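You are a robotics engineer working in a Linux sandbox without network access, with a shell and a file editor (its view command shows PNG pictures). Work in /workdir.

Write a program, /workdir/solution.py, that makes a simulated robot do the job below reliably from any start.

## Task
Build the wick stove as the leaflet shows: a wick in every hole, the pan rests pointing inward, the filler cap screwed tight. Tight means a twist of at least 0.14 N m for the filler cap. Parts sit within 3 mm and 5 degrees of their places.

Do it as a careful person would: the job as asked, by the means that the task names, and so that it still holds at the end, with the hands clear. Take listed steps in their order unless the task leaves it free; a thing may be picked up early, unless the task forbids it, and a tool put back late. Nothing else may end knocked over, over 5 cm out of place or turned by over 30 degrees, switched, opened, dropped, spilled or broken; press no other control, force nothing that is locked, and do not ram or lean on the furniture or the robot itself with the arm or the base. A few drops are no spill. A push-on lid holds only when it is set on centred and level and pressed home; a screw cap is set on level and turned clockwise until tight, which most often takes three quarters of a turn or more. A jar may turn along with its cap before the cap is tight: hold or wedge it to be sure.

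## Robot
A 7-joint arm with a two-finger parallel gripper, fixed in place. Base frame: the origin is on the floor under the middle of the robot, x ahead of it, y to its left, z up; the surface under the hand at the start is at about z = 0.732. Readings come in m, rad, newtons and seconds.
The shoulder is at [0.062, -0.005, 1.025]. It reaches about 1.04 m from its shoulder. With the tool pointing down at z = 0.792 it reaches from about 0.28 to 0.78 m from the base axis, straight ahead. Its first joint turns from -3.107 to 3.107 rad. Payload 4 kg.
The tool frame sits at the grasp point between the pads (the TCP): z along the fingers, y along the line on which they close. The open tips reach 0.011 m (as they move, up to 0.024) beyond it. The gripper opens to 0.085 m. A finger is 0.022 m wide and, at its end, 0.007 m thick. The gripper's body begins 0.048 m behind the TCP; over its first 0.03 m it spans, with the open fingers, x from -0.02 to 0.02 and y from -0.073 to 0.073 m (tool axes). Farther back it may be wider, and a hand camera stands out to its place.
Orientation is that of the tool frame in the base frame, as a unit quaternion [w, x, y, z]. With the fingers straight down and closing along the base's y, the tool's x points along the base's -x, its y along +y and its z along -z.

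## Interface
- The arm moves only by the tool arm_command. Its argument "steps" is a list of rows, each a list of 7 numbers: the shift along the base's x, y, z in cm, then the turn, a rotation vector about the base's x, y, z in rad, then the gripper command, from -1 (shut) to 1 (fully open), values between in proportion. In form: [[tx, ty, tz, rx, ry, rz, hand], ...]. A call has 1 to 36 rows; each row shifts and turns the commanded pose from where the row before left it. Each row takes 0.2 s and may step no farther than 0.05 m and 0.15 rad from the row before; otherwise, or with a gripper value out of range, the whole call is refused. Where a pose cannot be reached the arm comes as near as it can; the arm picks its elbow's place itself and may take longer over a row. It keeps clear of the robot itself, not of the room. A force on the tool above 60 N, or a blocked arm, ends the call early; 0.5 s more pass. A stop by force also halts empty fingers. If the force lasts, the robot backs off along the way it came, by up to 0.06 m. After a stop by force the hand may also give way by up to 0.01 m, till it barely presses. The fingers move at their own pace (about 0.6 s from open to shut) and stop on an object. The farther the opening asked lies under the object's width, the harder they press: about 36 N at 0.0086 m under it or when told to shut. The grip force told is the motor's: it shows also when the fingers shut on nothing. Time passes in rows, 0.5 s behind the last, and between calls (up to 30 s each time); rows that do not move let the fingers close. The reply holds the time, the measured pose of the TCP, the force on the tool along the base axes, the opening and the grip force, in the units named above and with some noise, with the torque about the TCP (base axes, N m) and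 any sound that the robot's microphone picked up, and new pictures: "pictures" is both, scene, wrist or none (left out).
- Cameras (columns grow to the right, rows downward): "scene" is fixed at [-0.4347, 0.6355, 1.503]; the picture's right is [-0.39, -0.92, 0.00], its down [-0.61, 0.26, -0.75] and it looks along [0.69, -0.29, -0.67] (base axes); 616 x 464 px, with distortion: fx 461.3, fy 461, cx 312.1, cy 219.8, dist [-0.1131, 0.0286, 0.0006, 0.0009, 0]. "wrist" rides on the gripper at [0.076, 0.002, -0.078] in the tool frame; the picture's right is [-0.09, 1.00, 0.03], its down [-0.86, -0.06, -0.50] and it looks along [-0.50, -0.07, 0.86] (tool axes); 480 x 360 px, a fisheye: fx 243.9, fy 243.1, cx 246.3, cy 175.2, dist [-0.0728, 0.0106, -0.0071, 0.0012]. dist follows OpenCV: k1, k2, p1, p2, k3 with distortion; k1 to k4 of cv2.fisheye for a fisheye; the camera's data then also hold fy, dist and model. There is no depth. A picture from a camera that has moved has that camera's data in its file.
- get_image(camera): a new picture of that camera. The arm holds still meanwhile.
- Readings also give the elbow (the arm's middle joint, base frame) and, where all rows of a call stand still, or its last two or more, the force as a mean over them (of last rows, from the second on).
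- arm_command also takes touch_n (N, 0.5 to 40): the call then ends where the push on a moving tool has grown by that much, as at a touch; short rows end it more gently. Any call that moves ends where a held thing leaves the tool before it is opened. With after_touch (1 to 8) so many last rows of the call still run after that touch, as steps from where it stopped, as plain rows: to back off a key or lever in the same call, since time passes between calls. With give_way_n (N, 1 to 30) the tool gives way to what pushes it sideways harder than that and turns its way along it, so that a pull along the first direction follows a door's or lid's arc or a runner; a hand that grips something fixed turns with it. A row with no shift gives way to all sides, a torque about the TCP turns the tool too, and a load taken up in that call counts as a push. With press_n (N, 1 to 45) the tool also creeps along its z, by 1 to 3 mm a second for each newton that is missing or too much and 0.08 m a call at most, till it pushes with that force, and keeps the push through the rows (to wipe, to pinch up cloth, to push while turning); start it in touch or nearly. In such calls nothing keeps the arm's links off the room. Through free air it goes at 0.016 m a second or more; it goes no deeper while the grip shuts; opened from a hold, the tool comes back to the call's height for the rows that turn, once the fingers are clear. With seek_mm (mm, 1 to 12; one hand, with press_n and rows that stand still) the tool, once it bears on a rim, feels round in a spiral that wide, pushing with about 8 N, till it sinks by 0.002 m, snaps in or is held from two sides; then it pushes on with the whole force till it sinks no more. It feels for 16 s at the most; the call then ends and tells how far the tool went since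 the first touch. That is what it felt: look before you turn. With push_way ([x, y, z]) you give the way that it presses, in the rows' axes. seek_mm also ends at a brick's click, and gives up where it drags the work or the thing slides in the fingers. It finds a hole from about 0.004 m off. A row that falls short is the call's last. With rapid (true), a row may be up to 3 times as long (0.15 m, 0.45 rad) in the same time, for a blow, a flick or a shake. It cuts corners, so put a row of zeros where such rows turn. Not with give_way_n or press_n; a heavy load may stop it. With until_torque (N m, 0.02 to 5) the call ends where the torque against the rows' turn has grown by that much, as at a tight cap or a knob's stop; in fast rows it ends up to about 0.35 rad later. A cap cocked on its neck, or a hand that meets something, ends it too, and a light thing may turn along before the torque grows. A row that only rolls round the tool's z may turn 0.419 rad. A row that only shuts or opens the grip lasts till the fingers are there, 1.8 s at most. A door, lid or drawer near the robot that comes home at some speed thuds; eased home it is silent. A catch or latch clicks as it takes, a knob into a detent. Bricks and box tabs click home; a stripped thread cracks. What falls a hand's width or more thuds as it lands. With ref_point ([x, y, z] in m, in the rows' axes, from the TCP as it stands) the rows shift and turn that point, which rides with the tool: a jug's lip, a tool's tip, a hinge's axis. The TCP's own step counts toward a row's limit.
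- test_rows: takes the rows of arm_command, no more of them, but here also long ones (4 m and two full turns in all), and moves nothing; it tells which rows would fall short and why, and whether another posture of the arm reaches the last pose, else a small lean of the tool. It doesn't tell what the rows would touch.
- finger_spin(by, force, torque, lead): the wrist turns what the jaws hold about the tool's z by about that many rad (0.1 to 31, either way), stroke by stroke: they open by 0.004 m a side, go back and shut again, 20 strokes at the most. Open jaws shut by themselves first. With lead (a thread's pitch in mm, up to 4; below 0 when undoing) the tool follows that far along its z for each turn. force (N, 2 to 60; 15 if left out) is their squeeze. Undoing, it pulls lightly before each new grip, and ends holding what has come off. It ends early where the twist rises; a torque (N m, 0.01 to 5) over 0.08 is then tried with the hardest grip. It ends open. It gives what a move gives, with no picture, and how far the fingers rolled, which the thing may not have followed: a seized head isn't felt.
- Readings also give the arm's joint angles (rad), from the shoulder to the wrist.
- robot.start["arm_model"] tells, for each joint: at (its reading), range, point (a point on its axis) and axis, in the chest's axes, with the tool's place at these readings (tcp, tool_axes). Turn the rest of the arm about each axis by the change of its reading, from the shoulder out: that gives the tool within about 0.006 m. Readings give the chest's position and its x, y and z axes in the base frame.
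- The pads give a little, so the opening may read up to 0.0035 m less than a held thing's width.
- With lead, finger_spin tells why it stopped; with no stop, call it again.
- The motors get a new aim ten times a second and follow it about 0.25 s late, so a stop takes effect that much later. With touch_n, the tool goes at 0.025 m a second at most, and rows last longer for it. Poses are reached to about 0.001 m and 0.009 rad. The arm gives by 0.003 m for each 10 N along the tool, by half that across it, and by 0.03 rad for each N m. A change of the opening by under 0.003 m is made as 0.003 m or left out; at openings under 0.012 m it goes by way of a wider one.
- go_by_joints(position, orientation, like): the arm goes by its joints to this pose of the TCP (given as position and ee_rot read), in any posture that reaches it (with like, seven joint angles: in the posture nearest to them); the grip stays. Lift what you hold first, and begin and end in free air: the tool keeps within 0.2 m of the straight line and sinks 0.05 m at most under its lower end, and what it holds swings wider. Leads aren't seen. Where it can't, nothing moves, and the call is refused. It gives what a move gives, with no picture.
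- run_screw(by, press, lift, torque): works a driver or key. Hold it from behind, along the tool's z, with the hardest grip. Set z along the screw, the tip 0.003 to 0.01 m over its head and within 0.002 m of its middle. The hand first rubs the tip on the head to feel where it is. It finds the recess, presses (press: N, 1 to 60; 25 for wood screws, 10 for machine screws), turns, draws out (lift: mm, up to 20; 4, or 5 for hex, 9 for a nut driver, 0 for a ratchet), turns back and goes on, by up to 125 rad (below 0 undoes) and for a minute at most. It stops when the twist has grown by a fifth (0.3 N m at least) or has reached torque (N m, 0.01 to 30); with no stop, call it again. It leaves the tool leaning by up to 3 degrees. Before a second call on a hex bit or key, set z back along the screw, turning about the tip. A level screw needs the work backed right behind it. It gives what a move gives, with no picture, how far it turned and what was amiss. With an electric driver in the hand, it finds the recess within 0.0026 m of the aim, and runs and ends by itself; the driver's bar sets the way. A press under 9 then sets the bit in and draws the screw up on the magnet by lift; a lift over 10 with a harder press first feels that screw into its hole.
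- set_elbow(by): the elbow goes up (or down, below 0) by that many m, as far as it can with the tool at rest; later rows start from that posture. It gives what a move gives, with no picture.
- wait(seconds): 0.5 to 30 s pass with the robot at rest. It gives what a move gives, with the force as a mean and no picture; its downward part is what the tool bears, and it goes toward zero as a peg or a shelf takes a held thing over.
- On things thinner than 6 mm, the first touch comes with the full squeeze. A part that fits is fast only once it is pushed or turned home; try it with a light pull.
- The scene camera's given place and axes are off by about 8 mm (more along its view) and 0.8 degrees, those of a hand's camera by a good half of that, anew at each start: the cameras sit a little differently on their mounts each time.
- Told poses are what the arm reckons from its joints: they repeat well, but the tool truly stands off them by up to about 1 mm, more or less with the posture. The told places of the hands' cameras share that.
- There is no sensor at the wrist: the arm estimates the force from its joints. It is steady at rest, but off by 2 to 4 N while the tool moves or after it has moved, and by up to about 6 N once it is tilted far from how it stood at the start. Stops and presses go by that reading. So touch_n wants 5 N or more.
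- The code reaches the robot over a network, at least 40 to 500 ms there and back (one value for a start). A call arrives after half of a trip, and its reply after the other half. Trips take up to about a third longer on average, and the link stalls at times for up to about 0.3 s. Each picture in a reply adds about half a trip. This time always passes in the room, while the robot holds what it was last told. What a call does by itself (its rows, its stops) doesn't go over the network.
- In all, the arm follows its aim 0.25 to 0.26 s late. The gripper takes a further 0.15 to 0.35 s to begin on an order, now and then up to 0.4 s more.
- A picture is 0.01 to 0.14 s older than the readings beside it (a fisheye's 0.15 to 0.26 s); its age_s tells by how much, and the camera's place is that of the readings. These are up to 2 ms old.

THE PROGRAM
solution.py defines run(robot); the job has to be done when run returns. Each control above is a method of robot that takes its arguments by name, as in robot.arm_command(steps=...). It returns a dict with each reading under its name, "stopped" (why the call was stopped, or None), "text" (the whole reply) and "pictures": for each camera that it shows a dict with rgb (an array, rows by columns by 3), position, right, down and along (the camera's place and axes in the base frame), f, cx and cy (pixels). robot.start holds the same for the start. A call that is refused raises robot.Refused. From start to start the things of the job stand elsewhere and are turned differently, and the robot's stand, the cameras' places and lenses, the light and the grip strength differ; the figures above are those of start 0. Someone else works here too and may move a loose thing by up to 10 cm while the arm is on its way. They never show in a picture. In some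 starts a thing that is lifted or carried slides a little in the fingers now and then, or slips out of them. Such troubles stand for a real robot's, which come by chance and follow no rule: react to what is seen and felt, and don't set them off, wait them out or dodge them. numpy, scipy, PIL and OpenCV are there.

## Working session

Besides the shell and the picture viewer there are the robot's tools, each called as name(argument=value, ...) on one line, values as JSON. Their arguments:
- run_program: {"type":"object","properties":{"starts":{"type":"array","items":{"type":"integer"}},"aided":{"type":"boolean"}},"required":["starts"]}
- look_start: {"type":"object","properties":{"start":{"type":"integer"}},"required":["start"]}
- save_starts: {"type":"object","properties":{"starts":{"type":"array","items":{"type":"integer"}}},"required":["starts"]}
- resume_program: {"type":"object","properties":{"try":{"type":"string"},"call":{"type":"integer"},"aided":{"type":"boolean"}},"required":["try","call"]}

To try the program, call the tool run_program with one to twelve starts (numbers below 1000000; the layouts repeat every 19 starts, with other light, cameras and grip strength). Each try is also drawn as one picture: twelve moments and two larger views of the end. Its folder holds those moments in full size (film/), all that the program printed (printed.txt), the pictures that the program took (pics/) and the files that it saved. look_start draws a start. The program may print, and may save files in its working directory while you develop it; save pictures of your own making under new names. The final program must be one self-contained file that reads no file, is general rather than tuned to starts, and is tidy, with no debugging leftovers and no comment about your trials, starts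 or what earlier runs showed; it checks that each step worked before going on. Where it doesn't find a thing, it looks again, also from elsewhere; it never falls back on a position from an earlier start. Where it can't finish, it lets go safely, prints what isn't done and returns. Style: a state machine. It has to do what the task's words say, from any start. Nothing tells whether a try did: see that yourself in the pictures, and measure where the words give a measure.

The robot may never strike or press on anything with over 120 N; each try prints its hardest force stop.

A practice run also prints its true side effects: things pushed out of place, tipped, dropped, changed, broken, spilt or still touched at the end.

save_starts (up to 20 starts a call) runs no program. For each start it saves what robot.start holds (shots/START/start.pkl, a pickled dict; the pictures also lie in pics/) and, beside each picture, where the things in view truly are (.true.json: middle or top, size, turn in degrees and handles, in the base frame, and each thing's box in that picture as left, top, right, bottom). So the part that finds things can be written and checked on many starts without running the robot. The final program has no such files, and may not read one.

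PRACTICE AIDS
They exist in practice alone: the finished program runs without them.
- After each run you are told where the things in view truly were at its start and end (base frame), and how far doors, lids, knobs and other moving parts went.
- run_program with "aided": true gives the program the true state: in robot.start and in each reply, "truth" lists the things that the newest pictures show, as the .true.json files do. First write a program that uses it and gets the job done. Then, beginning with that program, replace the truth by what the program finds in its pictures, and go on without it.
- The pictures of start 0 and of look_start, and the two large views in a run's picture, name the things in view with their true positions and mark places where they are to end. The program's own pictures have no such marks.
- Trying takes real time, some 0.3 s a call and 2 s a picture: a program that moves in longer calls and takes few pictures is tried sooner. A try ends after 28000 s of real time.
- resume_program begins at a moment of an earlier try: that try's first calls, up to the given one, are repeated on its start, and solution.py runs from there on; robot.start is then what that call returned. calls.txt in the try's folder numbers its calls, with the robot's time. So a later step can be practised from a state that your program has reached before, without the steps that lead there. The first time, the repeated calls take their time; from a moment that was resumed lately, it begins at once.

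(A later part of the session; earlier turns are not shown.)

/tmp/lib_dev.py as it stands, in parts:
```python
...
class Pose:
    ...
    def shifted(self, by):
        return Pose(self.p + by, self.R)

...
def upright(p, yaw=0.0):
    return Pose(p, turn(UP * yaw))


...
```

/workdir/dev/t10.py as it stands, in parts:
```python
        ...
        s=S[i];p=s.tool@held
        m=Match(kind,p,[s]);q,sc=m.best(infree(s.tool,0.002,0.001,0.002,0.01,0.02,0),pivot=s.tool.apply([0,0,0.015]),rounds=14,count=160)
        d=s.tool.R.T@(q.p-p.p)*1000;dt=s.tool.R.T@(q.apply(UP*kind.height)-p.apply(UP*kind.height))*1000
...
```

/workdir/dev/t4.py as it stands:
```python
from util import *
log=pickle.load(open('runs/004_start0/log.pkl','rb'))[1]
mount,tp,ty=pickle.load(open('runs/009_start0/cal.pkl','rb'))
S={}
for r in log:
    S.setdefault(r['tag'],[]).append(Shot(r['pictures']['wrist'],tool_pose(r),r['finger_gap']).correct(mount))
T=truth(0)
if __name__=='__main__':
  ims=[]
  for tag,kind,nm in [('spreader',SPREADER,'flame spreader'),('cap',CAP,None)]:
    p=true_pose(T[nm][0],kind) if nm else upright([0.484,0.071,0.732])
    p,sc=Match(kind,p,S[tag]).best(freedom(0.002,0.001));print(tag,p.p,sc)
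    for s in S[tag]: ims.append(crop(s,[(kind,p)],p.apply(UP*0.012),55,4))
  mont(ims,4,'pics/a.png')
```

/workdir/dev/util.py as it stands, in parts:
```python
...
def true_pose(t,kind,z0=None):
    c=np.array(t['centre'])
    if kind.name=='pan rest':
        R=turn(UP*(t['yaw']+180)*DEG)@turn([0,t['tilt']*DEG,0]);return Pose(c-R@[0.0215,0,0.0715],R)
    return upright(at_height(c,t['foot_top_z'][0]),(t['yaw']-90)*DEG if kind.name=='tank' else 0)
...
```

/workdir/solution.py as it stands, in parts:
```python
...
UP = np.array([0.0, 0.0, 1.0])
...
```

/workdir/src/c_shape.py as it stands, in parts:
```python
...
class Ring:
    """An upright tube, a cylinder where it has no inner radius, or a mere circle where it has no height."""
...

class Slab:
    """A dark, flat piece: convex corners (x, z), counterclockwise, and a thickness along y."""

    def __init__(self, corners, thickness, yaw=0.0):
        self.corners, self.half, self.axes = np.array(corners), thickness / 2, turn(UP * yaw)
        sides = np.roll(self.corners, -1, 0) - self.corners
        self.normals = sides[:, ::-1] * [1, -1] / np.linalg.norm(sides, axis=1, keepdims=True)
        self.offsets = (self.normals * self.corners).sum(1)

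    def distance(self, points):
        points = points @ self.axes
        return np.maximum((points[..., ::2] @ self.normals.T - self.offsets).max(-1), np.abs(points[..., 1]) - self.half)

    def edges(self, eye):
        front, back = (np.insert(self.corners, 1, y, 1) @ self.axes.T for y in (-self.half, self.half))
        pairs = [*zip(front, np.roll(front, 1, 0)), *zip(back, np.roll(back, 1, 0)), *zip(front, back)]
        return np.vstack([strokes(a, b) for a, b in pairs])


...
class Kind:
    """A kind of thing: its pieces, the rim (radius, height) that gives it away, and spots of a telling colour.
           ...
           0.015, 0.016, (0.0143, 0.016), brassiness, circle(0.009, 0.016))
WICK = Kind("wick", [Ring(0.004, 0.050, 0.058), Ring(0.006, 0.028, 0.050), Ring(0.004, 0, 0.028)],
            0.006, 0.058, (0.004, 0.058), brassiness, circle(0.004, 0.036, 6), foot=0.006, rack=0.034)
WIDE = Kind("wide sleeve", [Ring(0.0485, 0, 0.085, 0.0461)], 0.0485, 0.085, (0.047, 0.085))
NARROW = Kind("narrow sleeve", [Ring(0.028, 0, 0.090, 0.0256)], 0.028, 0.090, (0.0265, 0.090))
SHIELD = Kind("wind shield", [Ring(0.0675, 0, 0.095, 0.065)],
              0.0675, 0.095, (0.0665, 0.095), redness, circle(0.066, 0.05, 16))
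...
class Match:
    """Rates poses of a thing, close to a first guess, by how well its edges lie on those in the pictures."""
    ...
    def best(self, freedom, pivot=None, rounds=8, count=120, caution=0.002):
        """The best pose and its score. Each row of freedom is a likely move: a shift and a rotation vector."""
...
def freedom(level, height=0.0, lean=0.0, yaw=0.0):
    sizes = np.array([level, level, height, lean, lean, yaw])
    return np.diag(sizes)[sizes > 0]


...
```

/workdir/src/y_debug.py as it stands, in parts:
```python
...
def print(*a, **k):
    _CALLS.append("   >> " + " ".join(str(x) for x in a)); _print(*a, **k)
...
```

View /workdir/pics/a.png

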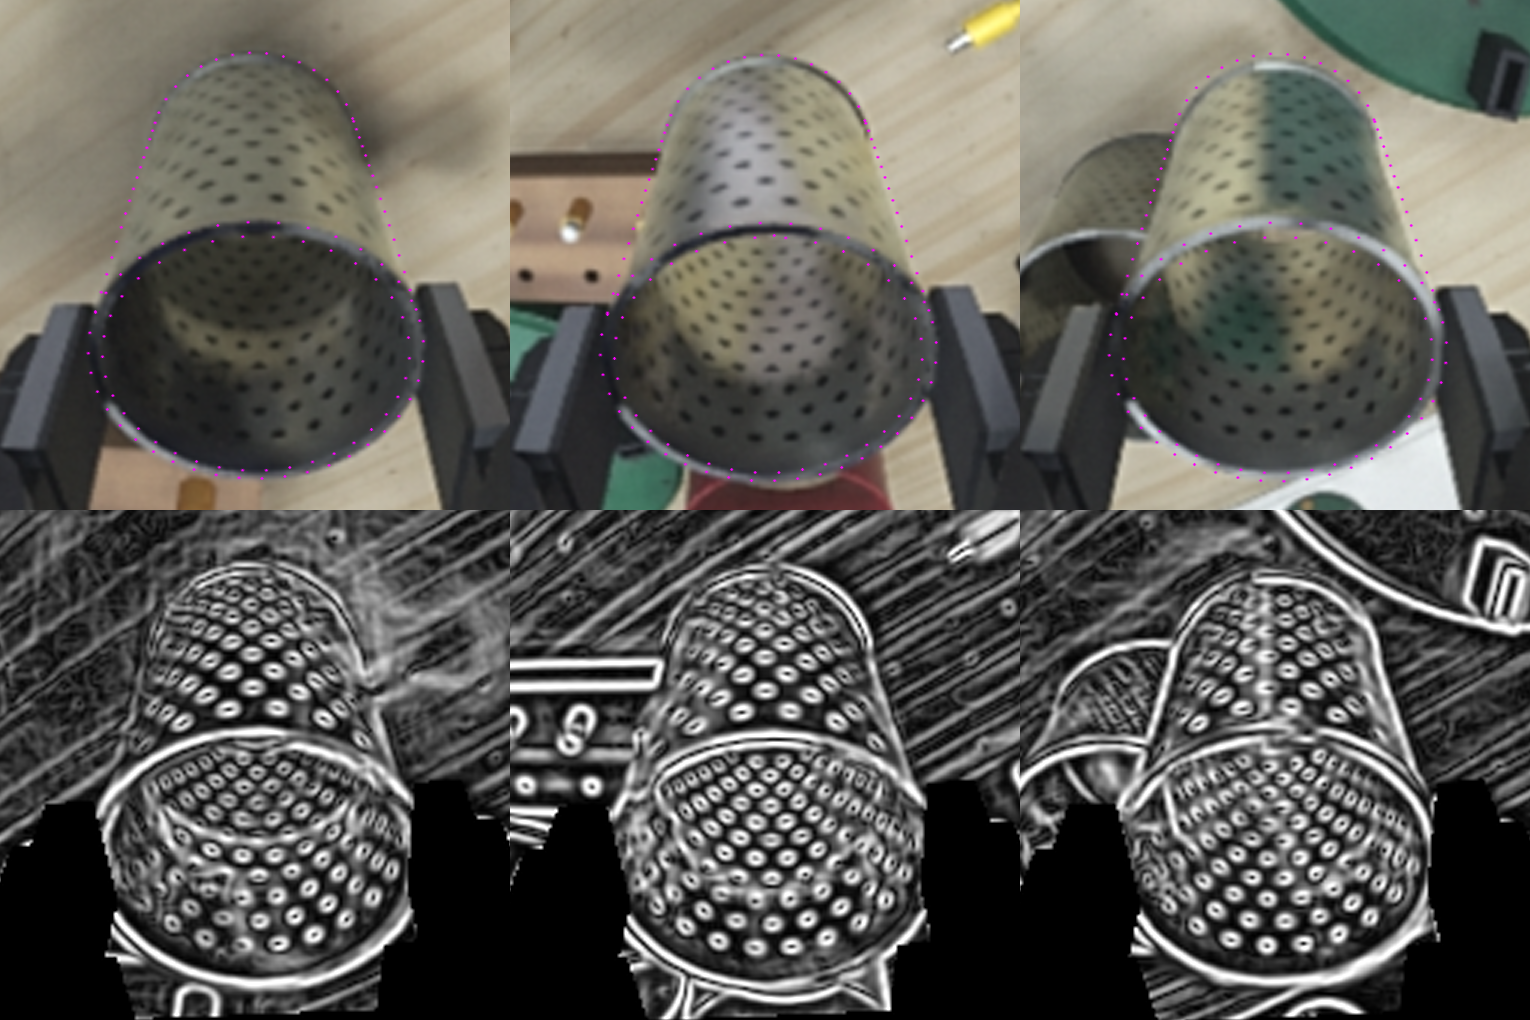

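```bash
cd /workdir; python3 - <<'E'
s=open('src/c_shape.py').read()
a=s.index('class Slab:')
s=s[:a]+'''class Tube(Ring):
    """A thin wall with a rolled bead at either end."""

    def __init__(self, radius, height, bead):
        super().__init__(radius + 0.0002, bead, height - bead, radius - 0.002)
        self.radius, self.bead, self.rims = radius, bead, [(radius, self.bottom), (radius, self.top)]

    def edges(self, eye):
        rows = super().edges(eye)
        rims, flanks = rows[rows[:, 5] == 0], rows[rows[:, 5] != 0]
        aside = np.cross(rims[:, 3:], eye - rims[:, :3])
        aside = np.hstack([self.bead * aside / np.linalg.norm(aside, axis=1, keepdims=True), 0 * aside])
        return np.vstack([rims + aside, rims - aside, flanks])


'''+s[a:]
open('src/c_shape.py','w').write(s)
E
cat > dev/t12.py <<'E'
from t4 import *
from scipy.optimize import minimize
for tag,c,R,H in [('narrow',(-0.032,0.568),0.027,0.090),('wide',(0.702,0.289),0.0475,0.085),('shield',(0.251,0.662),0.0665,0.095)]:
    res=[]
    for dR in (-0.0005,0,0.0005):
      for b in (0.0005,0.0008,0.0011):
        for dH in (-0.001,0,0.001):
          K=Kind('t',[Tube(R+dR,H+dH,b)],R,H)
          p,sc=Match(K,upright([*c,0.7322]),S[tag]).best(freedom(0.0007),rounds=4,count=48)
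          res.append((round(sc,3),round((R+dR)*1000,1),b*1000,round((H+dH)*1000),p.p[:2].round(4)))
    res.sort(key=lambda r:-r[0]);print(tag,res[:5])
res=[]
for rt in (0.0032,0.0036,0.004):
  for rc in (0.0054,0.0057,0.006):
    for zc in (0.049,0.05,0.051):
     for H in (0.057,0.058):
      K=Kind('t',[Ring(rt,zc,H),Ring(rc,0.028,zc),Ring(0.004,0,0.028)],0.006,H)
      sc=np.mean([Match(K,true_pose(t,WICK).shifted(UP*0.0002),S['wick'],floor=0.7655).best(freedom(0.0007),rounds=3,count=32)[1] for t in T['stove wick'][::3]])
      res.append((round(sc,3),rt,rc,zc,H))
res.sort(key=lambda r:-r[0]);print(res[:6])
E
python3 dev/t12.py
```

```text
narrow [(0.564, 26.5, 0.5, 91, array([-0.0318,  0.5683])), (0.552, 26.5, 0.5, 90, array([-0.0316,  0.5686])), (0.528, 27.0, 0.5, 90, array([-0.0318,  0.569 ])), (0.522, 27.0, 0.5, 91, array([-0.032 ,  0.5687])), (0.513, 27.0, 0.5, 89, array([-0.0316,  0.569 ]))]
wide [(0.669, 47.0, 0.5, 86, array([0.7023, 0.2893])), (0.665, 47.0, 0.5, 85, array([0.7023, 0.2896])), (0.665, 47.5, 0.5, 85, array([0.7023, 0.2897])), (0.662, 47.5, 0.5, 84, array([0.7024, 0.2899])), (0.651, 47.5, 0.5, 86, array([0.7023, 0.2894]))]
shield [(0.737, 66.5, 0.5, 96, array([0.2509, 0.6627])), (0.726, 67.0, 0.5, 95, array([0.2513, 0.6629])), (0.719, 66.5, 0.5, 95, array([0.2512, 0.6629])), (0.713, 67.0, 0.5, 96, array([0.251 , 0.6628])), (0.711, 66.0, 0.5, 96, array([0.2508, 0.6627]))]
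[(0.529, 0.004, 0.0057, 0.05, 0.058), (0.529, 0.004, 0.006, 0.051, 0.058), (0.528, 0.004, 0.0057, 0.051, 0.058), (0.528, 0.004, 0.006, 0.05, 0.058), (0.516, 0.0036, 0.0057, 0.05, 0.058), (0.515, 0.004, 0.0054, 0.05, 0.058)]
```

```bash
cd /workdir; python3 - <<'E'
s=open('src/c_shape.py').read()
s=s.replace("[Ring(0.0485, 0, 0.085, 0.0461)]","[Tube(0.0473, 0.085, 0.0007)]").replace("[Ring(0.028, 0, 0.090, 0.0256)]","[Tube(0.0268, 0.090, 0.0007)]").replace("[Ring(0.0675, 0, 0.095, 0.065)]","[Tube(0.0667, 0.095, 0.0008)]").replace("Ring(0.006, 0.028, 0.050)","Ring(0.0058, 0.028, 0.0505)").replace("Ring(0.004, 0.050, 0.058)","Ring(0.004, 0.0505, 0.058)")
open('src/c_shape.py','w').write(s)
E
sed -i 's/infree(s.tool,0.002,0.001,0.002,0.01,0.02,0)/infree(s.tool,0.0007,0.0005,0.002,0.005,0.03,0)/' dev/t10.py; python3 dev/t10.py
```

```text
wick 1 0.43 foot [-1.3  0.2  0.8] top [0.  0.  0.9] [-0.2 -1.3  0. ]
wick 2 0.46 foot [2.  0.  1.8] top [-1.1  0.3  1.9] [0.3 3.  0. ]
wide sleeve 11 0.39 foot [ 3.7 -2.1  4.5] top [ 2.2 -1.6  4.6] [ 0.4  1.  -0. ]
wide sleeve 12 0.37 foot [ 5.7 -1.8 -1.9] top [ 0.4 -0.3 -1.7] [ 1.   3.6 -0. ]
wide sleeve 13 0.25 foot [-4.8 -1.4 -0.7] top [ 0.7 -0.8 -0.5] [ 0.4 -3.8  0. ]
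narrow sleeve 17 0.5 foot [-1.6 -0.3 -0.8] top [ 0.1 -0.  -0.8] [ 0.2 -1.1 -0. ]
narrow sleeve 18 0.5 foot [-1.9 -0.2 -0.8] top [-0.1  0.1 -0.8] [ 0.2 -1.2 -0. ]
narrow sleeve 19 0.57 foot [-4.1 -0.2  0.7] top [-0.  -0.2  0.8] [ 0.  -2.6  0. ]
wind shield 29 0.54 foot [-1.5 -0.6  0.1] top [-0.4 -0.5  0.1] [ 0.1 -0.7  0. ]
wind shield 30 0.6 foot [0.3 0.2 2.1] top [ 0.3 -0.1  2.1] [-0.2  0.   0. ]
wind shield 31 0.59 foot [ 2.1 -0.3  1.6] top [-0.6 -0.1  1.6] [0.1 1.6 0. ]
```

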